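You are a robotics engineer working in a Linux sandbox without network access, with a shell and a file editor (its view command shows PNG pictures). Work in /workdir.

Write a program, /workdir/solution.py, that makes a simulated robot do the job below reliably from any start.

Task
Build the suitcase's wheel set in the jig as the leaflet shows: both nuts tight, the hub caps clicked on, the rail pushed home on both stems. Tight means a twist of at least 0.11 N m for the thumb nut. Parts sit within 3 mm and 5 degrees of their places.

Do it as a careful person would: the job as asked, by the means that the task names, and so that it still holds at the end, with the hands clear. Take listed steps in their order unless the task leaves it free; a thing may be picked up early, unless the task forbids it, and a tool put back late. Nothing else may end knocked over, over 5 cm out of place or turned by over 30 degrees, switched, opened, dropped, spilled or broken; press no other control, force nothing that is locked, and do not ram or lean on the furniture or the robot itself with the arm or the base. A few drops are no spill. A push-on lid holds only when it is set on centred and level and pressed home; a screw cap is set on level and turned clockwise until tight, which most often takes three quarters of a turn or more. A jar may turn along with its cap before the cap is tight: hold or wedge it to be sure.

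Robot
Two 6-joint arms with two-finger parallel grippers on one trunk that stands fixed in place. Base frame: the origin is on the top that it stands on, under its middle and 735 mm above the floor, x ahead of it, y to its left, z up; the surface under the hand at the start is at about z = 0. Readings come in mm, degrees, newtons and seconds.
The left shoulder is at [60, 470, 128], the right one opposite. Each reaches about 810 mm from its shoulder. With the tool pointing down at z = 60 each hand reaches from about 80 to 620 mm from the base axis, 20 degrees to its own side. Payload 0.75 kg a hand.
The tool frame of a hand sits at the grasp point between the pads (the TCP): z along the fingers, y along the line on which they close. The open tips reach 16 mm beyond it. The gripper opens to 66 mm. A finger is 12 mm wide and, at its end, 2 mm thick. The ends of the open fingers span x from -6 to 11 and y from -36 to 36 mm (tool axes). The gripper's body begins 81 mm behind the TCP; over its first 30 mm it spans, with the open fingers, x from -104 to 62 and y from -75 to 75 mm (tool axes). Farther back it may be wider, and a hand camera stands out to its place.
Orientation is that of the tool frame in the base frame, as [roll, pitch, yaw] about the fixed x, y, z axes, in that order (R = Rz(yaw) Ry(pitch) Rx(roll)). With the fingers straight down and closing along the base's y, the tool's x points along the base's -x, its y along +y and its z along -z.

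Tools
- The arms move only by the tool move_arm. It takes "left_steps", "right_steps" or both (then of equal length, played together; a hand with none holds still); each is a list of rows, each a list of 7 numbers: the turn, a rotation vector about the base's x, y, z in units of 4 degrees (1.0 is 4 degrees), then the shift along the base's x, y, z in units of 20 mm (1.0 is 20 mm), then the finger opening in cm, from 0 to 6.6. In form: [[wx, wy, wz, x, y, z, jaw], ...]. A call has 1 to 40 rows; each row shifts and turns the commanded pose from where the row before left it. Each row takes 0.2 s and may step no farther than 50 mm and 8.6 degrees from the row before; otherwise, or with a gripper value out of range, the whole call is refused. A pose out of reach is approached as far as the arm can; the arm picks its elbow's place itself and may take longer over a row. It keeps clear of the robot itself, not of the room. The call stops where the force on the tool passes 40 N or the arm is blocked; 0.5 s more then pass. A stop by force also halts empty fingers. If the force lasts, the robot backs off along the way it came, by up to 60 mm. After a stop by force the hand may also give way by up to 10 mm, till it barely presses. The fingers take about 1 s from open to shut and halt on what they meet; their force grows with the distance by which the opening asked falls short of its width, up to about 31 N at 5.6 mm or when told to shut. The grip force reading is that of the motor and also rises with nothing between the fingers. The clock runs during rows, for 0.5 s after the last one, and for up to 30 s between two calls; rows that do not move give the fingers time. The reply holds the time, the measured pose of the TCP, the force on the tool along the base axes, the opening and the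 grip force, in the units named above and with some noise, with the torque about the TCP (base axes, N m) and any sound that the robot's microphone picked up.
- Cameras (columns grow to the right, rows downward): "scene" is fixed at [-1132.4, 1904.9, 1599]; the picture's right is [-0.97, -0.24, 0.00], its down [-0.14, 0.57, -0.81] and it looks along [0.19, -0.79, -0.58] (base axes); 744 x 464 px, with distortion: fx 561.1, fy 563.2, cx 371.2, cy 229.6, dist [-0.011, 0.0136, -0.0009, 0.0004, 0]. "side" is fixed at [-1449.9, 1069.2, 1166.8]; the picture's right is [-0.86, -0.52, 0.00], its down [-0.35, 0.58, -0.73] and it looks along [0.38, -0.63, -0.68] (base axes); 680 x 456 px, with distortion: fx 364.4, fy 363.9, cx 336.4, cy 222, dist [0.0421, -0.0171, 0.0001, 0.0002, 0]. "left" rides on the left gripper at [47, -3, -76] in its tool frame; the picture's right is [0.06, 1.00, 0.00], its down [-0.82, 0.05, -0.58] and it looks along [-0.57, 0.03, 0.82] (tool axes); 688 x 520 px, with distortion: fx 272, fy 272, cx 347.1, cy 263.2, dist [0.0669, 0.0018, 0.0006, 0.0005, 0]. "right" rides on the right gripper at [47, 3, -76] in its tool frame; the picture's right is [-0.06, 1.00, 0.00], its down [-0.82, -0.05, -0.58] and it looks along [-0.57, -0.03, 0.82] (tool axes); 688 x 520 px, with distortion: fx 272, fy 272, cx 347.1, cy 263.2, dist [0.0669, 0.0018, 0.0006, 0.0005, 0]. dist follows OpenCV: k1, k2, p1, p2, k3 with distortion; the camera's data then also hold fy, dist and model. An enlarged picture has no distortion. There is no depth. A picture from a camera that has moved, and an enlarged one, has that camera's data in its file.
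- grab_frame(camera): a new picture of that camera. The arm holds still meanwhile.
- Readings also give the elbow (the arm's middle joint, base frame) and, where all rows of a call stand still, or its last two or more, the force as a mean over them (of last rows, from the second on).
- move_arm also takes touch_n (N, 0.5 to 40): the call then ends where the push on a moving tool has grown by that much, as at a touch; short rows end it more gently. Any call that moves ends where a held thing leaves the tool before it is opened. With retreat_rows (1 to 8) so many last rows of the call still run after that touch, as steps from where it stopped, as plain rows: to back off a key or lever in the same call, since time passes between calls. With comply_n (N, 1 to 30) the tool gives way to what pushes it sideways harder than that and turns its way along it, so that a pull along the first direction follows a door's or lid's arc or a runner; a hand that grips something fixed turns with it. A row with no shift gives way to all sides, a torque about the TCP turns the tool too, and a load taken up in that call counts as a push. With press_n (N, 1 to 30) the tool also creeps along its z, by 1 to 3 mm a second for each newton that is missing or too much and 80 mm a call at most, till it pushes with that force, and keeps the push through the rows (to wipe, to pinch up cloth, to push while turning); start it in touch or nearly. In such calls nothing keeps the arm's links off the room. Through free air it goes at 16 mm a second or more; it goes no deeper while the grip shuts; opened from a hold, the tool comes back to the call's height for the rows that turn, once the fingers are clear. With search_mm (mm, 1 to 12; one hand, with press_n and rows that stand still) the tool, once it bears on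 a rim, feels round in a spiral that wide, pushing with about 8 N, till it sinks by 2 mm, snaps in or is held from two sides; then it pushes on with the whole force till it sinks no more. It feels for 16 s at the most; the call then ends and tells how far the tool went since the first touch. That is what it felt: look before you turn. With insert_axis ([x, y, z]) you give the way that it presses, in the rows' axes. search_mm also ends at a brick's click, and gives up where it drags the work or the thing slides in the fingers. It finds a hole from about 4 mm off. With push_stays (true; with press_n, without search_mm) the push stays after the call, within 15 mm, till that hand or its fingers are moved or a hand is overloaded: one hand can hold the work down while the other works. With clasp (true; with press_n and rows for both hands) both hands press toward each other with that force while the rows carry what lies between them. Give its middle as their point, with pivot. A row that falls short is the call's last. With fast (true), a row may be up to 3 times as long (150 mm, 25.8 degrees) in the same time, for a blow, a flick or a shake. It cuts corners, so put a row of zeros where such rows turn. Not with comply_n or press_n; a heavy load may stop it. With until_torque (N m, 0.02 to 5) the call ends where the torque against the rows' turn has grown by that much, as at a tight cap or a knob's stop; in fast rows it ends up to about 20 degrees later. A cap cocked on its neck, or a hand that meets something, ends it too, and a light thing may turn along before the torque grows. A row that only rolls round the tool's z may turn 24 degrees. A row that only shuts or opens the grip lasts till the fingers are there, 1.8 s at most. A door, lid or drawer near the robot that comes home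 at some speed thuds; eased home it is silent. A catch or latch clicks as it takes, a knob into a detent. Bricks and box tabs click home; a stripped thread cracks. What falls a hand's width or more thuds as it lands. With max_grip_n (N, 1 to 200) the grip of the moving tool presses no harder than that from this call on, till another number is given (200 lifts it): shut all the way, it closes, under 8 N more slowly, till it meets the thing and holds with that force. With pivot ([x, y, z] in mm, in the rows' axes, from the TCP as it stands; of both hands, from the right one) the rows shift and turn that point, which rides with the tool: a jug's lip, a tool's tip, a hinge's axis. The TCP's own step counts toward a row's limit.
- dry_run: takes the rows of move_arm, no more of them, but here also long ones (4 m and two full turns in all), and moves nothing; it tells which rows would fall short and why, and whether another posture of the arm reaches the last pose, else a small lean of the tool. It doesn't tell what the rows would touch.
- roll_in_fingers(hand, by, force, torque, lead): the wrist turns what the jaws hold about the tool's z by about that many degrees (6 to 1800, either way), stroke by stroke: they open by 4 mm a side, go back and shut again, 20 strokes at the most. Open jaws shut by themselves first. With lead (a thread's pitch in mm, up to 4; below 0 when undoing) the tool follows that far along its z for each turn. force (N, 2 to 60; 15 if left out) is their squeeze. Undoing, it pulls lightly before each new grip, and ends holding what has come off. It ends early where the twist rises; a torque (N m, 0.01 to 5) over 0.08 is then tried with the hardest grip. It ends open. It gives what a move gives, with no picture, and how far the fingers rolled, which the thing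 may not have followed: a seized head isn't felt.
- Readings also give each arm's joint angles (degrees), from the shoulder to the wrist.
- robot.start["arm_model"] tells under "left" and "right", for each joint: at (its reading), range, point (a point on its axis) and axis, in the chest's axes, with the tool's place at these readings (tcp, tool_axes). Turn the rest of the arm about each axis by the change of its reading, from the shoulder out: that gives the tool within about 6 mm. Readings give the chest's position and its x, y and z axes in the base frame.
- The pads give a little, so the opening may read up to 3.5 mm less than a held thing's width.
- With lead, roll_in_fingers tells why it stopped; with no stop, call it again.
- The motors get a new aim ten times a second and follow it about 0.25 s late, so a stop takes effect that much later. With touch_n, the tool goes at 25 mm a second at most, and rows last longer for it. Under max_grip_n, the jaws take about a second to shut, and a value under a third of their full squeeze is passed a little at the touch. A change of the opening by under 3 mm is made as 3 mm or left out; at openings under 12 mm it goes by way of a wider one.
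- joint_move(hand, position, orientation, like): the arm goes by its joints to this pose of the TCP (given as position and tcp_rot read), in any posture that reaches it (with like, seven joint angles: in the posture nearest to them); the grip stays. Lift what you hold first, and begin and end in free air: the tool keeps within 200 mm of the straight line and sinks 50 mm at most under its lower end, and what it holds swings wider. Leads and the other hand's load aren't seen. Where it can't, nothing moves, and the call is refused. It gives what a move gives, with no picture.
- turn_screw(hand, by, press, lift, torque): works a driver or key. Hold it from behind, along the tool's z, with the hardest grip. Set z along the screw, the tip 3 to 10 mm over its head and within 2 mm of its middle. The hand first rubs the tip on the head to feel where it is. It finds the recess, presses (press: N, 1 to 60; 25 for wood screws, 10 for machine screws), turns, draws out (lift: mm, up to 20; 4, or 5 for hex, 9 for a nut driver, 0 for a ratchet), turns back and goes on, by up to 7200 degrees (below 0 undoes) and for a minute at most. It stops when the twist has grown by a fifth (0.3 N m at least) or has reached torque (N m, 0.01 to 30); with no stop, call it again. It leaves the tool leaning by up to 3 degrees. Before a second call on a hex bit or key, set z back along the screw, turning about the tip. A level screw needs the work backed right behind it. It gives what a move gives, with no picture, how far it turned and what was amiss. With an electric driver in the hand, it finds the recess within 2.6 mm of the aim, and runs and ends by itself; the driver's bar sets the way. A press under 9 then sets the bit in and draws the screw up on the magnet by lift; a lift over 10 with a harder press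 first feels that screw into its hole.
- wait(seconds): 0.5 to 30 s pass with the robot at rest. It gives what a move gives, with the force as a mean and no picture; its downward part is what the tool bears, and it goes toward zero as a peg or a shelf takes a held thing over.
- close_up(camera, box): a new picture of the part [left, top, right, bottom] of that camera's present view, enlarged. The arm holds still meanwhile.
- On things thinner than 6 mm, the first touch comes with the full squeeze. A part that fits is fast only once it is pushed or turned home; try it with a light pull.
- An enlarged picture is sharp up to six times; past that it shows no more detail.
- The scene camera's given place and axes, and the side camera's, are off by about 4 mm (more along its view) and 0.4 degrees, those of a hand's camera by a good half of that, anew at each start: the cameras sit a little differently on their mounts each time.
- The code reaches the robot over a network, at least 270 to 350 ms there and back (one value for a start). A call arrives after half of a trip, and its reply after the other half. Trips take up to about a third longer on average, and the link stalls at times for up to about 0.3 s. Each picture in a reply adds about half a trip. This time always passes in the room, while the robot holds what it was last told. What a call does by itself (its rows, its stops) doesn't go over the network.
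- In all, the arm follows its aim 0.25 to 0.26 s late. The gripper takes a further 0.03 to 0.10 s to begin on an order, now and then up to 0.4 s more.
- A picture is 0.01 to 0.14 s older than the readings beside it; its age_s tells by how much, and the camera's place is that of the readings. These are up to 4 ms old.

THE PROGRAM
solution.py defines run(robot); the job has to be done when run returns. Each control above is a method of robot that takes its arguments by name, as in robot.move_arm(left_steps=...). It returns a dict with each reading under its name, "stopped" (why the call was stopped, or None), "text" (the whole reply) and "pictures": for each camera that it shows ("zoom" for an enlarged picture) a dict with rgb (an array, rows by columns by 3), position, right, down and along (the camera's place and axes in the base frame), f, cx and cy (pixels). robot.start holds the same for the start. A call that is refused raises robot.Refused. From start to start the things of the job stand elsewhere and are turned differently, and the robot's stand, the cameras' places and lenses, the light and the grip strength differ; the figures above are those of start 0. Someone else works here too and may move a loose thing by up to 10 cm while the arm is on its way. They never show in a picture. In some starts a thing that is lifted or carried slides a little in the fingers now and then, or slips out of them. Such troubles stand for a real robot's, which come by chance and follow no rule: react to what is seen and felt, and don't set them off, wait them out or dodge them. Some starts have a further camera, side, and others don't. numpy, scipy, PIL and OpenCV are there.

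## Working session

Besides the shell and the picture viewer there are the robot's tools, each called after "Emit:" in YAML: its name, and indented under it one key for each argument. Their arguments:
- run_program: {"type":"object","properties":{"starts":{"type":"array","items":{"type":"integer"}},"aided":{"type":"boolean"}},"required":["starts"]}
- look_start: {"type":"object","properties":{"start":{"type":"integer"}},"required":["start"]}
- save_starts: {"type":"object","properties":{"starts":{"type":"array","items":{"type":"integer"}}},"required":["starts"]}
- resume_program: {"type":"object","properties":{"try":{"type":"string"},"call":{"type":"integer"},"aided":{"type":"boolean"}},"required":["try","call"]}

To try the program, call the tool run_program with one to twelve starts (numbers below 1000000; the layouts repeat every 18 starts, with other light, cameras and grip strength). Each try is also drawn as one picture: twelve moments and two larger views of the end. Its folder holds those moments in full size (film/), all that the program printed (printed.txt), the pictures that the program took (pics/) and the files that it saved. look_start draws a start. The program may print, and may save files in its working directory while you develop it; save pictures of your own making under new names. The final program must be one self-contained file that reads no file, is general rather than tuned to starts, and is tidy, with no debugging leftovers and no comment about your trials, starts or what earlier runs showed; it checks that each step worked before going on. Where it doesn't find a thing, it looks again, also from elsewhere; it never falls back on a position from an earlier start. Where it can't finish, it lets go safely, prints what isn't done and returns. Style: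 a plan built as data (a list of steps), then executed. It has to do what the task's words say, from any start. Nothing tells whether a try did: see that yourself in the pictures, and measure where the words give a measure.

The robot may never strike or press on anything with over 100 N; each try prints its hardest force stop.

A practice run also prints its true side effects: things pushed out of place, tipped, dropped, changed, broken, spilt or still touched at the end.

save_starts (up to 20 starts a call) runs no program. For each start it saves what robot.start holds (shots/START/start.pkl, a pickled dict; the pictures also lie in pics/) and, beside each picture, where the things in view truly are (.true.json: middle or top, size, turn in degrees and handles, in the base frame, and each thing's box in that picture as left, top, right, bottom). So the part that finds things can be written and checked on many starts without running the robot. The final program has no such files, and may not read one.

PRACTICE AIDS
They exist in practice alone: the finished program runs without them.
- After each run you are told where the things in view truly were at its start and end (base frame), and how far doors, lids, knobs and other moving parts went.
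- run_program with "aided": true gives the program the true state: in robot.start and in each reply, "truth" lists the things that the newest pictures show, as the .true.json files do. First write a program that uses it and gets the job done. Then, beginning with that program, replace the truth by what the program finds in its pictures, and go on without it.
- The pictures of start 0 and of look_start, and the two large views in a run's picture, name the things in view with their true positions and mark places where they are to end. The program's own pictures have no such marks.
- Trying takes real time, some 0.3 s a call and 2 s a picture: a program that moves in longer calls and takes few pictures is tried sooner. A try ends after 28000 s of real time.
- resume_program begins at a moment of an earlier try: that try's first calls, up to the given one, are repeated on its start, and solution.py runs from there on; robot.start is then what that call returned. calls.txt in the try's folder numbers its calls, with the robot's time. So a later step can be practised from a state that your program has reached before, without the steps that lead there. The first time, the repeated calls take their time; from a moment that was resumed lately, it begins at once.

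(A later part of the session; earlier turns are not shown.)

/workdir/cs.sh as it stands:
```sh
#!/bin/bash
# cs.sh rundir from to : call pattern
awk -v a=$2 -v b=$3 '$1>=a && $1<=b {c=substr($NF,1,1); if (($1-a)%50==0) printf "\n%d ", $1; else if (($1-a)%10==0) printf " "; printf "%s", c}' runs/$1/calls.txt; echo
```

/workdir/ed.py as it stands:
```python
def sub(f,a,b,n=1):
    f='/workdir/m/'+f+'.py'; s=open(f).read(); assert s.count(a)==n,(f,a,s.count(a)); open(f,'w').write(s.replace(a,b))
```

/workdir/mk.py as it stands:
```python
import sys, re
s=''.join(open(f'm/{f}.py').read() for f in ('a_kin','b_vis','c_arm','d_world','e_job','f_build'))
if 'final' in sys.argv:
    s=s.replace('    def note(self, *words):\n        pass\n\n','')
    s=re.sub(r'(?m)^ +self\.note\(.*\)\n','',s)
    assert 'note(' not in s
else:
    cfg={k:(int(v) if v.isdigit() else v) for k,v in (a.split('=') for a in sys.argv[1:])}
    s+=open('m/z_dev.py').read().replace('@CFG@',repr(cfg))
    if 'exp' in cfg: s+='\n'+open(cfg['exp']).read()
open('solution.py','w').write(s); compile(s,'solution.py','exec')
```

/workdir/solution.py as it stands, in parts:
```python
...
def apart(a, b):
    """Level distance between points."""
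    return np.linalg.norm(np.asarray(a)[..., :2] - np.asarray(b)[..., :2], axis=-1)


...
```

View /workdir/v/a.png

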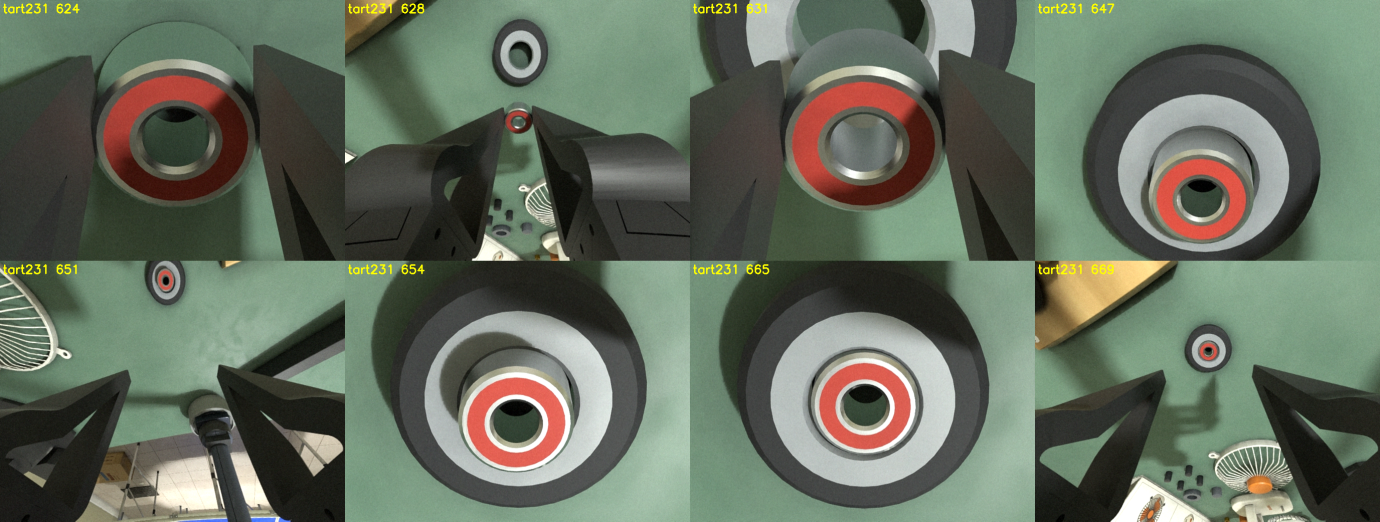

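```bash
cd /workdir && cat > p1.py <<'EOF'
from ed import sub
sub('f_build', '''            if proud is None:
                wheel.bearing = None
''', '''            if proud is None:
                if apart(wheel.foot, wheel.bearing.foot) > 15:  # the wheel went without it
                    wheel.bearing.foot[2], wheel.bearing.upset = 0.0, True
                wheel.bearing = None
''')
EOF
python p1.py; rm p1.py; python mk.py final && cp solution.py final_v4.py && mkdir -p m_bak7 && cp m/*.py m_bak7/ && diff final_v3.py final_v4.py | grep -c '^[<>]'
```

```text
55
```

Emit:
run_program:
  starts: [236,237,238,239,240,241,242,243,244,245,246,247]

```text
start 236: the program ran to its end; ended at 2220 s after 1151 calls; force stops 0; side effects: none; picture: runs/079_start236/film.png
truly, at the start (base frame, mm): wheel axle middle [394.0, -454.0, 31.0], turned -56.0 degrees; wheel bearing middle [490.0, -211.0, 7.0], turned -54.0 degrees; suitcase wheel middle [138.0, -64.0, 6.0], turned 48.0 degrees; wheel bearing middle [268.0, -16.0, 7.0], turned 168.0 degrees; suitcase wheel middle [274.0, 43.0, 6.0], turned -167.0 degrees; castor leg middle [421.0, 46.0, 7.0], turned -14.0 degrees; wheel washer middle [480.0, -405.0, 20.0], turned -80.0 degrees; wheel axle middle [345.0, -462.0, 31.0], turned 5.0 degrees; wheel bearing middle [267.0, -360.0, 7.0], turned -165.0 degrees; suitcase wheel middle [455.0, 157.0, 6.0], turned 66.0 degrees; wheel bearing middle [453.0, -109.0, 7.0], turned 166.0 degrees; suitcase wheel middle [299.0, 138.0, 6.0], turned -70.0 degrees; castor leg middle [144.0, 156.0, 7.0], turned 99.0 degrees; wheel washer middle [491.0, -466.0, 20.0], turned -80.0 degrees; castor rail middle [212.0, -192.0, 22.0], turned -89.0 degrees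; thumb nut middle [129.0, -266.0, 5.0], turned -98.0 degrees
truly, at the end (base frame, mm): wheel axle middle [375.0, -94.0, 43.0], turned -32.0 degrees; suitcase wheel middle [375.0, -244.0, 26.0], turned -38.0 degrees; suitcase wheel middle [375.0, -94.0, 26.0], turned 119.0 degrees; castor leg middle [343.0, -100.0, 40.0], turned -91.0 degrees; wheel washer middle [376.0, -244.0, 61.0], turned -13.0 degrees; wheel axle middle [375.0, -244.0, 43.0], turned 27.0 degrees; suitcase wheel middle [376.0, -94.0, 52.0], turned -31.0 degrees; wheel bearing middle [376.0, -94.0, 53.0], turned 121.0 degrees; suitcase wheel middle [376.0, -244.0, 52.0], turned -153.0 degrees; castor leg middle [343.0, -250.0, 40.0], turned -91.0 degrees; wheel washer middle [376.0, -94.0, 61.0], turned 153.0 degrees; castor rail middle [313.0, -180.0, 40.0], turned -90.0 degrees; thumb nut middle [375.0, -244.0, 68.0], turned -35.0 degrees; hub cap middle [375.0, -244.0, 71.0], turned 145.0 degrees; thumb nut middle [375.0, -94.0, 68.0], turned 128.0 degrees; hub cap middle [375.0, -94.0, 71.0], turned 177.0 degrees
Setback in 'leg 2': the right arm stopped short: stopped in row 7 (right hand): the held thing left the tool; the commanded pose is now the measured one.
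Setback in 'leg 2': found the leg on its edge instead.
Setback in 'rail behind the stems': the right arm stopped short: stopped in row 7 (right hand): the held thing left the tool; the commanded pose is now the measured one.
The wheel set is built.

start 237: the program ran to its end; ended at 2260 s after 1183 calls; force stops 0; side effects: none; picture: runs/079_start237/film.png
truly, at the start (base frame, mm): wheel axle middle [485.0, -297.0, 31.0], turned 120.0 degrees; wheel bearing middle [57.0, -63.0, 7.0], turned 64.0 degrees; suitcase wheel middle [358.0, 8.0, 6.0], turned -4.0 degrees; wheel bearing middle [498.0, -209.0, 7.0], turned -138.0 degrees; suitcase wheel middle [536.0, 167.0, 6.0], turned 93.0 degrees; castor leg middle [375.0, 81.0, 7.0], turned -80.0 degrees; wheel washer middle [405.0, -389.0, 20.0], turned -90.0 degrees; wheel axle middle [304.0, -465.0, 31.0], turned 78.0 degrees; wheel bearing middle [187.0, -170.0, 7.0], turned -170.0 degrees; suitcase wheel middle [268.0, 106.0, 6.0], turned 145.0 degrees; wheel bearing middle [394.0, -319.0, 7.0], turned -46.0 degrees; suitcase wheel middle [122.0, 72.0, 6.0], turned -100.0 degrees; castor leg middle [488.0, 86.0, 7.0], turned 65.0 degrees; wheel washer middle [405.0, -451.0, 20.0], turned -90.0 degrees; castor rail middle [130.0, -114.0, 22.0], turned 90.0 degrees; thumb nut middle [523.0, -494.0, 5.0], turned 64.0 degrees
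truly, at the end (base frame, mm): wheel axle middle [375.0, -94.0, 43.0], turned 86.0 degrees; wheel bearing middle [375.0, -244.0, 53.0], turned -56.0 degrees; suitcase wheel middle [375.0, -93.0, 26.0], turned -65.0 degrees; wheel bearing middle [375.0, -94.0, 53.0], turned -167.0 degrees; suitcase wheel middle [375.0, -94.0, 53.0], turned -8.0 degrees; castor leg middle [342.0, -251.0, 40.0], turned -90.0 degrees; wheel washer middle [375.0, -94.0, 62.0], turned -169.0 degrees; wheel axle middle [375.0, -244.0, 43.0], turned 85.0 degrees; wheel bearing middle [375.0, -244.0, 27.0], turned 141.0 degrees; suitcase wheel middle [375.0, -244.0, 52.0], turned 77.0 degrees; wheel bearing middle [375.0, -94.0, 27.0], turned -149.0 degrees; suitcase wheel middle [374.0, -244.0, 26.0], turned 164.0 degrees; castor leg middle [343.0, -101.0, 40.0], turned -90.0 degrees; wheel washer middle [375.0, -244.0, 61.0], turned -178.0 degrees; castor rail middle [130.0, -114.0, 22.0], turned 90.0 degrees; thumb nut middle [375.0, -94.0, 74.0], turned 2.0 degrees
Setback in 'thumb nut 2': the nut is not on its thread.
Stopped: the nut on its rim cannot be found. Not done: thumb nut 2, hub cap 1, hub cap 2, rail behind the stems, rail home.

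start 238: the program ran to its end; ended at 1920 s after 1014 calls; force stops 0; side effects: none; picture: runs/079_start238/film.png
truly, at the start (base frame, mm): wheel axle middle [268.0, -382.0, 31.0], turned -85.0 degrees; wheel bearing middle [379.0, 113.0, 7.0], turned 12.0 degrees; suitcase wheel middle [451.0, -120.0, 6.0], turned -79.0 degrees; wheel bearing middle [514.0, 128.0, 7.0], turned 179.0 degrees; suitcase wheel middle [268.0, 152.0, 6.0], turned -154.0 degrees; castor leg middle [402.0, 12.0, 7.0], turned 40.0 degrees; wheel washer middle [370.0, -427.0, 20.0], turned -91.0 degrees; wheel axle middle [431.0, -408.0, 31.0], turned -146.0 degrees; wheel bearing middle [119.0, -162.0, 7.0], turned -85.0 degrees; suitcase wheel middle [162.0, -29.0, 6.0], turned -7.0 degrees; wheel bearing middle [457.0, -264.0, 7.0], turned -43.0 degrees; suitcase wheel middle [246.0, -3.0, 6.0], turned -94.0 degrees; castor leg middle [400.0, 163.0, 7.0], turned 93.0 degrees; wheel washer middle [369.0, -489.0, 20.0], turned -91.0 degrees; castor rail middle [218.0, -203.0, 22.0], turned -91.0 degrees; thumb nut middle [172.0, -125.0, 5.0], turned -159.0 degrees
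truly, at the end (base frame, mm): wheel axle middle [375.0, -244.0, 43.0], turned -93.0 degrees; wheel bearing middle [375.0, -244.0, 53.0], turned -86.0 degrees; suitcase wheel middle [376.0, -244.0, 52.0], turned -103.0 degrees; wheel bearing middle [375.0, -94.0, 53.0], turned 65.0 degrees; suitcase wheel middle [376.0, -94.0, 52.0], turned 123.0 degrees; castor leg middle [343.0, -250.0, 40.0], turned -91.0 degrees; wheel washer middle [375.0, -94.0, 61.0], turned -8.0 degrees; wheel axle middle [375.0, -94.0, 43.0], turned -152.0 degrees; suitcase wheel middle [375.0, -244.0, 26.0], turned -90.0 degrees; suitcase wheel middle [375.0, -94.0, 26.0], turned -167.0 degrees; castor leg middle [343.0, -100.0, 40.0], turned -91.0 degrees; castor rail middle [313.0, -180.0, 40.0], turned -90.0 degrees; thumb nut middle [375.0, -94.0, 68.0], turned -45.0 degrees; hub cap middle [375.0, -94.0, 71.0], turned -166.0 degrees; hub cap middle [375.0, -244.0, 71.0], turned 14.0 degrees; washer rest middle [368.0, -458.0, 13.0], turned -92.0 degrees
The wheel set is built.

start 239: the program ran to its end; ended at 1874 s after 990 calls; force stops 0; side effects: none; picture: runs/079_start239/film.png
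truly, at the start (base frame, mm): wheel axle middle [271.0, -344.0, 31.0], turned -99.0 degrees; suitcase wheel middle [173.0, 75.0, 6.0], turned -45.0 degrees; wheel bearing middle [483.0, -185.0, 7.0], turned 155.0 degrees; suitcase wheel middle [106.0, -77.0, 6.0], turned -39.0 degrees; castor leg middle [472.0, -9.0, 7.0], turned 69.0 degrees; wheel washer middle [356.0, -433.0, 20.0], turned -82.0 degrees; wheel axle middle [463.0, -236.0, 31.0], turned -62.0 degrees; wheel bearing middle [331.0, -351.0, 7.0], turned 135.0 degrees; suitcase wheel middle [488.0, -109.0, 6.0], turned -89.0 degrees; wheel bearing middle [219.0, -306.0, 7.0], turned -42.0 degrees; suitcase wheel middle [270.0, 136.0, 6.0], turned 139.0 degrees; castor leg middle [350.0, 8.0, 7.0], turned 118.0 degrees; wheel washer middle [365.0, -494.0, 20.0], turned -82.0 degrees; castor rail middle [201.0, -174.0, 22.0], turned -77.0 degrees; thumb nut middle [464.0, -347.0, 5.0], turned -102.0 degrees; hub cap middle [99.0, -217.0, 6.0], turned -120.0 degrees
truly, at the end (base frame, mm): wheel axle middle [375.0, -244.0, 43.0], turned -153.0 degrees; wheel bearing middle [376.0, -94.0, 53.0], turned -7.0 degrees; suitcase wheel middle [376.0, -94.0, 26.0], turned -129.0 degrees; suitcase wheel middle [376.0, -244.0, 26.0], turned -126.0 degrees; castor leg middle [343.0, -100.0, 40.0], turned -91.0 degrees; wheel washer middle [376.0, -244.0, 61.0], turned -10.0 degrees; wheel axle middle [375.0, -94.0, 43.0], turned -92.0 degrees; wheel bearing middle [376.0, -94.0, 27.0], turned 103.0 degrees; suitcase wheel middle [376.0, -244.0, 52.0], turned -125.0 degrees; suitcase wheel middle [376.0, -94.0, 52.0], turned 59.0 degrees; castor leg middle [343.0, -250.0, 40.0], turned -91.0 degrees;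 wheel washer middle [376.0, -94.0, 61.0], turned -175.0 degrees; castor rail middle [313.0, -180.0, 40.0], turned -90.0 degrees; thumb nut middle [375.0, -94.0, 68.0], turned 33.0 degrees; hub cap middle [375.0, -94.0, 71.0], turned 163.0 degrees; thumb nut middle [375.0, -244.0, 68.0], turned -85.0 degrees
Setback in 'lower wheel 1': the right arm stopped short: stopped in row 6 (right hand): the held thing left the tool; the commanded pose is now the measured one.
The wheel set is built.

start 240: the program ran to its end; ended at 1983 s after 1113 calls; force stops 0; side effects: none; picture: runs/079_start240/film.png
truly, at the start (base frame, mm): wheel axle middle [63.0, -264.0, 31.0], turned -180.0 degrees; wheel bearing middle [448.0, -79.0, 7.0], turned 153.0 degrees; suitcase wheel middle [291.0, 7.0, 6.0], turned -15.0 degrees; wheel bearing middle [221.0, -271.0, 7.0], turned -72.0 degrees; suitcase wheel middle [207.0, 20.0, 6.0], turned -116.0 degrees; castor leg middle [398.0, 65.0, 7.0], turned -89.0 degrees; wheel washer middle [483.0, -366.0, 20.0], turned -108.0 degrees; wheel axle middle [212.0, -445.0, 31.0], turned -12.0 degrees; wheel bearing middle [287.0, 76.0, 7.0], turned -85.0 degrees; suitcase wheel middle [536.0, 55.0, 6.0], turned 179.0 degrees; wheel bearing middle [492.0, -169.0, 7.0], turned 152.0 degrees; suitcase wheel middle [224.0, 158.0, 6.0], turned 161.0 degrees; castor leg middle [414.0, 142.0, 7.0], turned -65.0 degrees; wheel washer middle [464.0, -425.0, 20.0], turned -108.0 degrees; castor rail middle [121.0, -139.0, 22.0], turned -97.0 degrees; thumb nut middle [337.0, -469.0, 5.0], turned -87.0 degrees
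truly, at the end (base frame, mm): wheel axle middle [375.0, -94.0, 43.0], turned 89.0 degrees; wheel bearing middle [376.0, -244.0, 53.0], turned 129.0 degrees; suitcase wheel middle [376.0, -94.0, 26.0], turned -85.0 degrees; wheel bearing middle [376.0, -244.0, 27.0], turned -131.0 degrees; suitcase wheel middle [376.0, -244.0, 26.0], turned 164.0 degrees; castor leg middle [343.0, -250.0, 40.0], turned -91.0 degrees; wheel washer middle [376.0, -94.0, 61.0], turned -164.0 degrees; wheel axle middle [375.0, -244.0, 43.0], turned -32.0 degrees; wheel bearing middle [376.0, -94.0, 53.0], turned -175.0 degrees; suitcase wheel middle [376.0, -94.0, 52.0], turned 84.0 degrees; wheel bearing middle [376.0, -94.0, 27.0], turned 111.0 degrees; suitcase wheel middle [376.0, -244.0, 52.0], turned 76.0 degrees; castor leg middle [343.0, -100.0, 40.0], turned -91.0 degrees; wheel washer middle [375.0, -244.0, 61.0], turned -161.0 degrees; castor rail middle [313.0, -180.0, 40.0], turned -90.0 degrees; thumb nut middle [375.0, -244.0, 68.0], turned 52.0 degrees
The wheel set is built.

start 241: the program ran to its end; ended at 2126 s after 1243 calls; force stops 0; side effects: none; picture: runs/079_start241/film.png
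truly, at the start (base frame, mm): wheel axle middle [242.0, -445.0, 31.0], turned -58.0 degrees; wheel bearing middle [560.0, 121.0, 7.0], turned -71.0 degrees; suitcase wheel middle [247.0, 14.0, 6.0], turned -91.0 degrees; wheel bearing middle [254.0, 78.0, 7.0], turned 48.0 degrees; suitcase wheel middle [177.0, 103.0, 6.0], turned -46.0 degrees; castor leg middle [365.0, 4.0, 7.0], turned -100.0 degrees; wheel washer middle [492.0, -309.0, 20.0], turned -90.0 degrees; wheel axle middle [193.0, -497.0, 31.0], turned 108.0 degrees; wheel bearing middle [465.0, -244.0, 7.0], turned 149.0 degrees; suitcase wheel middle [114.0, -40.0, 6.0], turned 76.0 degrees; wheel bearing middle [329.0, -335.0, 7.0], turned 25.0 degrees; suitcase wheel middle [272.0, 154.0, 6.0], turned -59.0 degrees; castor leg middle [432.0, 134.0, 7.0], turned -14.0 degrees; wheel washer middle [492.0, -371.0, 20.0], turned -90.0 degrees; castor rail middle [212.0, -135.0, 22.0], turned -96.0 degrees; thumb nut middle [275.0, -358.0, 5.0], turned -115.0 degrees
truly, at the end (base frame, mm): wheel axle middle [375.0, -94.0, 43.0], turned -32.0 degrees; wheel bearing middle [375.0, -94.0, 53.0], turned 164.0 degrees; suitcase wheel middle [376.0, -94.0, 26.0], turned -164.0 degrees; wheel bearing middle [375.0, -244.0, 53.0], turned 20.0 degrees; suitcase wheel middle [376.0, -244.0, 52.0], turned -92.0 degrees; castor leg middle [343.0, -250.0, 40.0], turned -91.0 degrees; wheel washer middle [375.0, -94.0, 61.0], turned 177.0 degrees; wheel axle middle [375.0, -244.0, 43.0], turned 88.0 degrees; wheel bearing middle [375.0, -94.0, 27.0], turned 105.0 degrees; suitcase wheel middle [376.0, -244.0, 26.0], turned -11.0 degrees; suitcase wheel middle [376.0, -94.0, 52.0], turned -143.0 degrees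; castor leg middle [343.0, -100.0, 40.0], turned -91.0 degrees; castor rail middle [313.0, -180.0, 40.0], turned -90.0 degrees; thumb nut middle [375.0, -94.0, 68.0], turned 9.0 degrees; hub cap middle [375.0, -244.0, 71.0], turned -158.0 degrees; hub cap middle [375.0, -94.0, 71.0], turned 145.0 degrees
The wheel set is built.

start 242: the program ran to its end; ended at 1824 s after 990 calls; force stops 0; side effects: none; picture: runs/079_start242/film.png
truly, at the start (base frame, mm): wheel axle middle [313.0, -315.0, 31.0], turned 115.0 degrees; wheel bearing middle [511.0, 119.0, 7.0], turned 144.0 degrees; suitcase wheel middle [342.0, 6.0, 6.0], turned 21.0 degrees; wheel bearing middle [465.0, -124.0, 7.0], turned 56.0 degrees; suitcase wheel middle [220.0, -8.0, 6.0], turned -138.0 degrees; castor leg middle [455.0, 50.0, 7.0], turned -64.0 degrees; wheel washer middle [369.0, -416.0, 20.0], turned -70.0 degrees; wheel axle middle [458.0, -250.0, 31.0], turned 174.0 degrees; wheel bearing middle [459.0, -180.0, 7.0], turned 81.0 degrees; suitcase wheel middle [196.0, -99.0, 6.0], turned 112.0 degrees; wheel bearing middle [240.0, -214.0, 7.0], turned 174.0 degrees; suitcase wheel middle [263.0, 96.0, 6.0], turned 132.0 degrees; castor leg middle [473.0, 182.0, 7.0], turned -97.0 degrees; wheel washer middle [390.0, -474.0, 20.0], turned -70.0 degrees; castor rail middle [155.0, -259.0, 22.0], turned 99.0 degrees; thumb nut middle [102.0, -34.0, 5.0], turned 94.0 degrees
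truly, at the end (base frame, mm): wheel axle middle [375.0, -244.0, 43.0], turned 28.0 degrees; wheel bearing middle [376.0, -94.0, 53.0], turned 28.0 degrees; suitcase wheel middle [376.0, -244.0, 52.0], turned -39.0 degrees; suitcase wheel middle [375.0, -94.0, 26.0], turned 146.0 degrees; castor leg middle [343.0, -250.0, 40.0], turned -91.0 degrees; wheel washer middle [376.0, -244.0, 61.0], turned 176.0 degrees; wheel axle middle [375.0, -94.0, 43.0], turned 147.0 degrees; suitcase wheel middle [376.0, -244.0, 26.0], turned 34.0 degrees; suitcase wheel middle [376.0, -94.0, 52.0], turned 59.0 degrees; castor leg middle [343.0, -100.0, 40.0], turned -91.0 degrees; wheel washer middle [376.0, -94.0, 61.0], turned 178.0 degrees; castor rail middle [313.0, -180.0, 40.0], turned 90.0 degrees; thumb nut middle [375.0, -94.0, 68.0], turned 131.0 degrees; hub cap middle [375.0, -244.0, 71.0], turned 159.0 degrees; hub cap middle [375.0, -94.0, 71.0], turned 141.0 degrees; washer rest middle [377.0, -445.0, 13.0], turned -70.0 degrees
The wheel set is built.

start 243: the program ran to its end; ended at 1983 s after 1069 calls; force stops 0; side effects: none; picture: runs/079_start243/film.png
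truly, at the start (base frame, mm): wheel axle middle [483.0, -127.0, 31.0], turned 74.0 degrees; wheel bearing middle [511.0, -281.0, 7.0], turned -80.0 degrees; suitcase wheel middle [350.0, 0.0, 6.0], turned -104.0 degrees; wheel bearing middle [431.0, 22.0, 7.0], turned 177.0 degrees; suitcase wheel middle [249.0, 105.0, 6.0], turned 85.0 degrees; castor leg middle [417.0, 94.0, 7.0], turned 68.0 degrees; wheel washer middle [310.0, -458.0, 20.0], turned -104.0 degrees; wheel axle middle [436.0, -462.0, 31.0], turned 93.0 degrees; wheel bearing middle [279.0, -60.0, 7.0], turned -110.0 degrees; suitcase wheel middle [53.0, -188.0, 6.0], turned -160.0 degrees; wheel bearing middle [466.0, -62.0, 7.0], turned 19.0 degrees; suitcase wheel middle [185.0, -39.0, 6.0], turned 76.0 degrees; castor leg middle [547.0, 88.0, 7.0], turned -60.0 degrees; wheel washer middle [296.0, -518.0, 20.0], turned -104.0 degrees; castor rail middle [145.0, -314.0, 22.0], turned 147.0 degrees; thumb nut middle [377.0, -521.0, 5.0], turned 78.0 degrees
truly, at the end (base frame, mm): wheel axle middle [375.0, -144.0, 43.0], turned 27.0 degrees; wheel bearing middle [375.0, -144.0, 27.0], turned -73.0 degrees; suitcase wheel middle [376.0, -294.0, 52.0], turned -161.0 degrees; wheel bearing middle [376.0, -144.0, 53.0], turned 119.0 degrees; suitcase wheel middle [375.0, -144.0, 52.0], turned 7.0 degrees; castor leg middle [343.0, -300.0, 40.0], turned -91.0 degrees; wheel washer middle [376.0, -144.0, 61.0], turned 179.0 degrees; wheel axle middle [375.0, -294.0, 43.0], turned 89.0 degrees; wheel bearing middle [375.0, -294.0, 27.0], turned -177.0 degrees; suitcase wheel middle [376.0, -294.0, 26.0], turned 103.0 degrees; wheel bearing middle [376.0, -294.0, 53.0], turned -24.0 degrees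; suitcase wheel middle [376.0, -144.0, 26.0], turned -8.0 degrees; castor leg middle [343.0, -150.0, 40.0], turned -91.0 degrees; wheel washer middle [376.0, -294.0, 61.0], turned 176.0 degrees; castor rail middle [313.0, -230.0, 40.0], turned 90.0 degrees; thumb nut middle [375.0, -294.0, 68.0], turned -140.0 degrees
The wheel set is built.

start 244: the program ran to its end; ended at 2016 s after 1091 calls; force stops 0; side effects: none; picture: runs/079_start244/film.png
truly, at the start (base frame, mm): wheel axle middle [222.0, -358.0, 31.0], turned -36.0 degrees; wheel bearing middle [250.0, 50.0, 7.0], turned 28.0 degrees; suitcase wheel middle [51.0, -179.0, 6.0], turned 111.0 degrees; wheel bearing middle [120.0, -99.0, 7.0], turned -84.0 degrees; suitcase wheel middle [567.0, 81.0, 6.0], turned -108.0 degrees; castor leg middle [458.0, -199.0, 7.0], turned -19.0 degrees; wheel washer middle [304.0, -419.0, 20.0], turned -74.0 degrees; wheel axle middle [476.0, -455.0, 31.0], turned 164.0 degrees; wheel bearing middle [124.0, -168.0, 7.0], turned 91.0 degrees; suitcase wheel middle [116.0, 46.0, 6.0], turned 100.0 degrees; wheel bearing middle [21.0, -302.0, 7.0], turned -58.0 degrees; suitcase wheel middle [306.0, 143.0, 6.0], turned 179.0 degrees; castor leg middle [425.0, 3.0, 7.0], turned -129.0 degrees; wheel washer middle [321.0, -479.0, 20.0], turned -74.0 degrees; castor rail middle [225.0, -142.0, 22.0], turned -90.0 degrees; thumb nut middle [167.0, -51.0, 5.0], turned 29.0 degrees
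truly, at the end (base frame, mm): suitcase wheel middle [376.0, -245.0, 26.0], turned 14.0 degrees; suitcase wheel middle [375.0, -95.0, 52.0], turned 133.0 degrees; castor leg middle [343.0, -250.0, 40.0], turned -91.0 degrees; wheel washer middle [376.0, -244.0, 61.0], turned 7.0 degrees; wheel axle middle [375.0, -94.0, 43.0], turned 150.0 degrees; wheel bearing middle [375.0, -94.0, 27.0], turned 11.0 degrees; suitcase wheel middle [375.0, -95.0, 26.0], turned 14.0 degrees; suitcase wheel middle [376.0, -244.0, 52.0], turned 82.0 degrees; castor leg middle [343.0, -100.0, 40.0], turned -91.0 degrees; wheel washer middle [375.0, -95.0, 61.0], turned -169.0 degrees; castor rail middle [312.0, -180.0, 40.0], turned -90.0 degrees; thumb nut middle [375.0, -94.0, 68.0], turned -49.0 degrees; hub cap middle [375.0, -94.0, 71.0], turned -87.0 degrees; thumb nut middle [375.0, -244.0, 68.0], turned 39.0 degrees; hub cap middle [375.0, -244.0, 71.0], turned 174.0 degrees; washer rest middle [312.0, -449.0, 13.0], turned -74.0 degrees
Setback in 'thumb nut 1': the right arm stopped short: stopped in row 10 (right hand): the held thing left the tool; the commanded pose is now the measured one.
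The wheel set is built.

start 245: the program ran to its end; ended at 2125 s after 1185 calls; force stops 0; side effects: none; picture: runs/079_start245/film.png
truly, at the start (base frame, mm): wheel axle middle [506.0, -192.0, 31.0], turned -71.0 degrees; wheel bearing middle [240.0, 160.0, 7.0], turned 147.0 degrees; suitcase wheel middle [176.0, -95.0, 6.0], turned -82.0 degrees; wheel bearing middle [225.0, 31.0, 7.0], turned 10.0 degrees; suitcase wheel middle [110.0, 14.0, 6.0], turned 117.0 degrees; castor leg middle [434.0, -8.0, 7.0], turned -81.0 degrees; wheel washer middle [379.0, -436.0, 20.0], turned -94.0 degrees; wheel axle middle [488.0, -432.0, 31.0], turned 156.0 degrees; wheel bearing middle [468.0, -281.0, 7.0], turned 64.0 degrees; suitcase wheel middle [493.0, 76.0, 6.0], turned 177.0 degrees; wheel bearing middle [291.0, -497.0, 7.0], turned -138.0 degrees; suitcase wheel middle [474.0, 173.0, 6.0], turned -129.0 degrees; castor leg middle [347.0, 75.0, 7.0], turned -50.0 degrees; wheel washer middle [375.0, -498.0, 20.0], turned -94.0 degrees; castor rail middle [79.0, -209.0, 22.0], turned -115.0 degrees; thumb nut middle [196.0, -413.0, 5.0], turned 131.0 degrees
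truly, at the end (base frame, mm): wheel axle middle [375.0, -94.0, 43.0], turned -91.0 degrees; wheel bearing middle [376.0, -94.0, 53.0], turned 47.0 degrees; suitcase wheel middle [375.0, -244.0, 26.0], turned -161.0 degrees; wheel bearing middle [375.0, -244.0, 53.0], turned -53.0 degrees; suitcase wheel middle [376.0, -94.0, 26.0], turned 52.0 degrees; castor leg middle [343.0, -250.0, 40.0], turned -91.0 degrees; wheel washer middle [376.0, -94.0, 61.0], turned -178.0 degrees; wheel axle middle [375.0, -244.0, 43.0], turned 148.0 degrees; wheel bearing middle [376.0, -94.0, 27.0], turned 43.0 degrees; suitcase wheel middle [376.0, -244.0, 52.0], turned 79.0 degrees; wheel bearing middle [375.0, -244.0, 27.0], turned 122.0 degrees; suitcase wheel middle [376.0, -94.0, 52.0], turned 130.0 degrees; castor leg middle [343.0, -100.0, 40.0], turned -91.0 degrees; wheel washer middle [375.0, -244.0, 61.0], turned -179.0 degrees; castor rail middle [313.0, -180.0, 40.0], turned -90.0 degrees; hub cap middle [375.0, -94.0, 71.0], turned -19.0 degrees
Setback in 'upper wheel 1': the wheel has tilted in the fingers.
Setback in 'thumb nut 2': the nut is not on its thread.
The wheel set is built.

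start 246: the program ran to its end; ended at 2036 s after 1065 calls; force stops 0; side effects: none; picture: runs/079_start246/film.png
truly, at the start (base frame, mm): wheel axle middle [476.0, -231.0, 31.0], turned -69.0 degrees; wheel bearing middle [225.0, -73.0, 7.0], turned -149.0 degrees; suitcase wheel middle [222.0, 69.0, 6.0], turned -177.0 degrees; wheel bearing middle [469.0, -298.0, 7.0], turned -109.0 degrees; suitcase wheel middle [294.0, 152.0, 6.0], turned 99.0 degrees; castor leg middle [439.0, -6.0, 7.0], turned -89.0 degrees; wheel washer middle [316.0, -410.0, 20.0], turned -84.0 degrees; wheel axle middle [419.0, -342.0, 31.0], turned -11.0 degrees; wheel bearing middle [364.0, 47.0, 7.0], turned -12.0 degrees; suitcase wheel middle [588.0, 124.0, 6.0], turned 87.0 degrees; wheel bearing middle [331.0, -337.0, 7.0], turned -24.0 degrees; suitcase wheel middle [100.0, 8.0, 6.0], turned -99.0 degrees; castor leg middle [433.0, 147.0, 7.0], turned -73.0 degrees; wheel washer middle [323.0, -472.0, 20.0], turned -84.0 degrees; castor rail middle [201.0, -210.0, 22.0], turned 79.0 degrees; hub cap middle [440.0, -436.0, 6.0], turned -37.0 degrees
truly, at the end (base frame, mm): wheel axle middle [375.0, -94.0, 43.0], turned -93.0 degrees; wheel bearing middle [375.0, -94.0, 27.0], turned 162.0 degrees; suitcase wheel middle [375.0, -93.0, 26.0], turned 105.0 degrees; wheel bearing middle [375.0, -244.0, 53.0], turned -135.0 degrees; suitcase wheel middle [375.0, -244.0, 52.0], turned 13.0 degrees; castor leg middle [343.0, -250.0, 40.0], turned -91.0 degrees; wheel washer middle [375.0, -94.0, 61.0], turned -158.0 degrees; wheel axle middle [375.0, -244.0, 43.0], turned -33.0 degrees; wheel bearing middle [376.0, -94.0, 53.0], turned -107.0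 degrees; suitcase wheel middle [376.0, -94.0, 52.0], turned -10.0 degrees; wheel bearing middle [375.0, -244.0, 27.0], turned -65.0 degrees; suitcase wheel middle [375.0, -244.0, 26.0], turned -130.0 degrees; castor leg middle [343.0, -100.0, 40.0], turned -91.0 degrees; wheel washer middle [376.0, -244.0, 61.0], turned -166.0 degrees; castor rail middle [312.0, -180.0, 40.0], turned 90.0 degrees; thumb nut middle [375.0, -94.0, 68.0], turned 41.0 degrees
The wheel set is built.

start 247: the program ran to its end; ended at 2150 s after 1144 calls; force stops 1, the hardest at 40 N; side effects: none; picture: runs/079_start247/film.png
truly, at the start (base frame, mm): wheel axle middle [321.0, -410.0, 31.0], turned -94.0 degrees; wheel bearing middle [487.0, -179.0, 7.0], turned -33.0 degrees; suitcase wheel middle [225.0, 101.0, 6.0], turned 15.0 degrees; suitcase wheel middle [205.0, -9.0, 6.0], turned 106.0 degrees; castor leg middle [386.0, 6.0, 7.0], turned -90.0 degrees; wheel washer middle [382.0, -386.0, 20.0], turned -91.0 degrees; wheel axle middle [112.0, -176.0, 31.0], turned -12.0 degrees; wheel bearing middle [501.0, -378.0, 7.0], turned 32.0 degrees; suitcase wheel middle [480.0, 80.0, 6.0], turned 47.0 degrees; wheel bearing middle [291.0, -17.0, 7.0], turned 56.0 degrees; suitcase wheel middle [476.0, -97.0, 6.0], turned 152.0 degrees; castor leg middle [584.0, 103.0, 7.0], turned 38.0 degrees; wheel washer middle [381.0, -448.0, 20.0], turned -91.0 degrees; castor rail middle [222.0, -167.0, 22.0], turned -86.0 degrees; thumb nut middle [124.0, -238.0, 5.0], turned 14.0 degrees; hub cap middle [453.0, -519.0, 6.0], turned -155.0 degrees
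truly, at the end (base frame, mm): wheel axle middle [375.0, -244.0, 43.0], turned -92.0 degrees; wheel bearing middle [375.0, -94.0, 53.0], turned -76.0 degrees; suitcase wheel middle [375.0, -244.0, 52.0], turned -59.0 degrees; suitcase wheel middle [376.0, -244.0, 26.0], turned 28.0 degrees; castor leg middle [343.0, -250.0, 40.0], turned -91.0 degrees; wheel washer middle [376.0, -94.0, 61.0], turned 3.0 degrees; wheel axle middle [375.0, -94.0, 43.0], turned -93.0 degrees; wheel bearing middle [375.0, -94.0, 27.0], turned 7.0 degrees; suitcase wheel middle [376.0, -94.0, 52.0], turned -52.0 degrees; suitcase wheel middle [376.0, -94.0, 26.0], turned 100.0 degrees; castor leg middle [343.0, -100.0, 40.0], turned -91.0 degrees; wheel washer middle [376.0, -244.0, 61.0], turned 173.0 degrees; castor rail middle [313.0, -180.0, 40.0], turned -90.0 degrees; thumb nut middle [375.0, -94.0, 68.0], turned 91.0 degrees; hub cap middle [375.0, -244.0, 71.0], turned 104.0 degrees; thumb nut middle [375.0, -244.0, 68.0], turned -96.0 degrees
Setback in 'hub cap 1': the right arm stopped short: stopped in row 6 (right hand): the force on the tool passed its limit at 40 N (the readings are from after the stop); the commanded pose is now the measured one.
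Setback in 'hub cap 1': the fingers did not get down round the cap.
The wheel set is built.
```

```bash
cd /workdir && cmp solution.py final_v4.py && ./cs.sh 079_start237 780 1183 && ./cs.sh 079_start245 830 1100
```

```text
780 mmmmmmmmmm mmcmjmgmmm mmmmmmcmjm cmmmmmmmmm mmmmmmmmmm
830 mmmmmmmmmm mmmmmmmmmm mmmmmmmmmm mmmmmmmmmm mmmmmmmmmm
880 mmmmmmmmmm mmmmmmmmmm mcmcmjmgmm mmmmcmjmcm mmmmmmmmmm
930 mmmmmmmmmm mmmmmmmmmm mmmmmmmmmm mmmmjmgmgj mgmgmjmgmj
980 mgmgjmgmgm jmgmmgmgjm gmgmmgjmmg mmgmgmjmgm gmgjmjmgmg
1030 mmmgmgjmjm gmmgmgmgjm mgmmgmgmgj mjmgmgmmgm mgmjmgmgmg
1080 jmgmgmjmgm gmgjmgmgjm gmgjmgmgjm gmgmjmgmgm gjmgmmgmgj
1130 mgmgmgmgmj mgmgmgmjmg mgmmgjmgmg mgmjmgmgmg jmgmgmgmgj
1180 mgmm

830 dddddddddd mjmgmmmmcm mmmmmmmmmj mgmmmmmmmm cmjmcmmmmm
880 mmmmmmmmmm mmmmmmmmmm mmmmmmmmmm mmmmmmmmmm mmmmmmmmmm
930 mmmmmmmmmm mmmmmmmmmm mmmmmmmmmm mmmmmmmmmm mmmmmmmjmg
980 mmmmmmmmmm mmmmmmmmmm mmmmmmmmmm mmmmmmmmmm mmmmmmmmmm
1030 mmmmmmmmmm mmmmmmmmmm mmmmmmmmmm mmmmmcmcdm jmgmmmmmmm
1080 mcmjmcmmmm mmmmmmmmmm m
```

```bash
cd /workdir && cmp solution.py final_v4.py && echo same && wc -l solution.py m/*.py && ls runs | tail -15
```

```text
same
  1749 solution.py
   100 m/a_kin.py
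   353 m/b_vis.py
   316 m/c_arm.py
   230 m/d_world.py
   416 m/e_job.py
   365 m/f_build.py
    87 m/z_dev.py
  3616 total
076_start235
077_start235
078_start225
079_start236
079_start237
079_start238
079_start239
079_start240
079_start241
079_start242
079_start243
079_start244
079_start245
079_start246
079_start247
```

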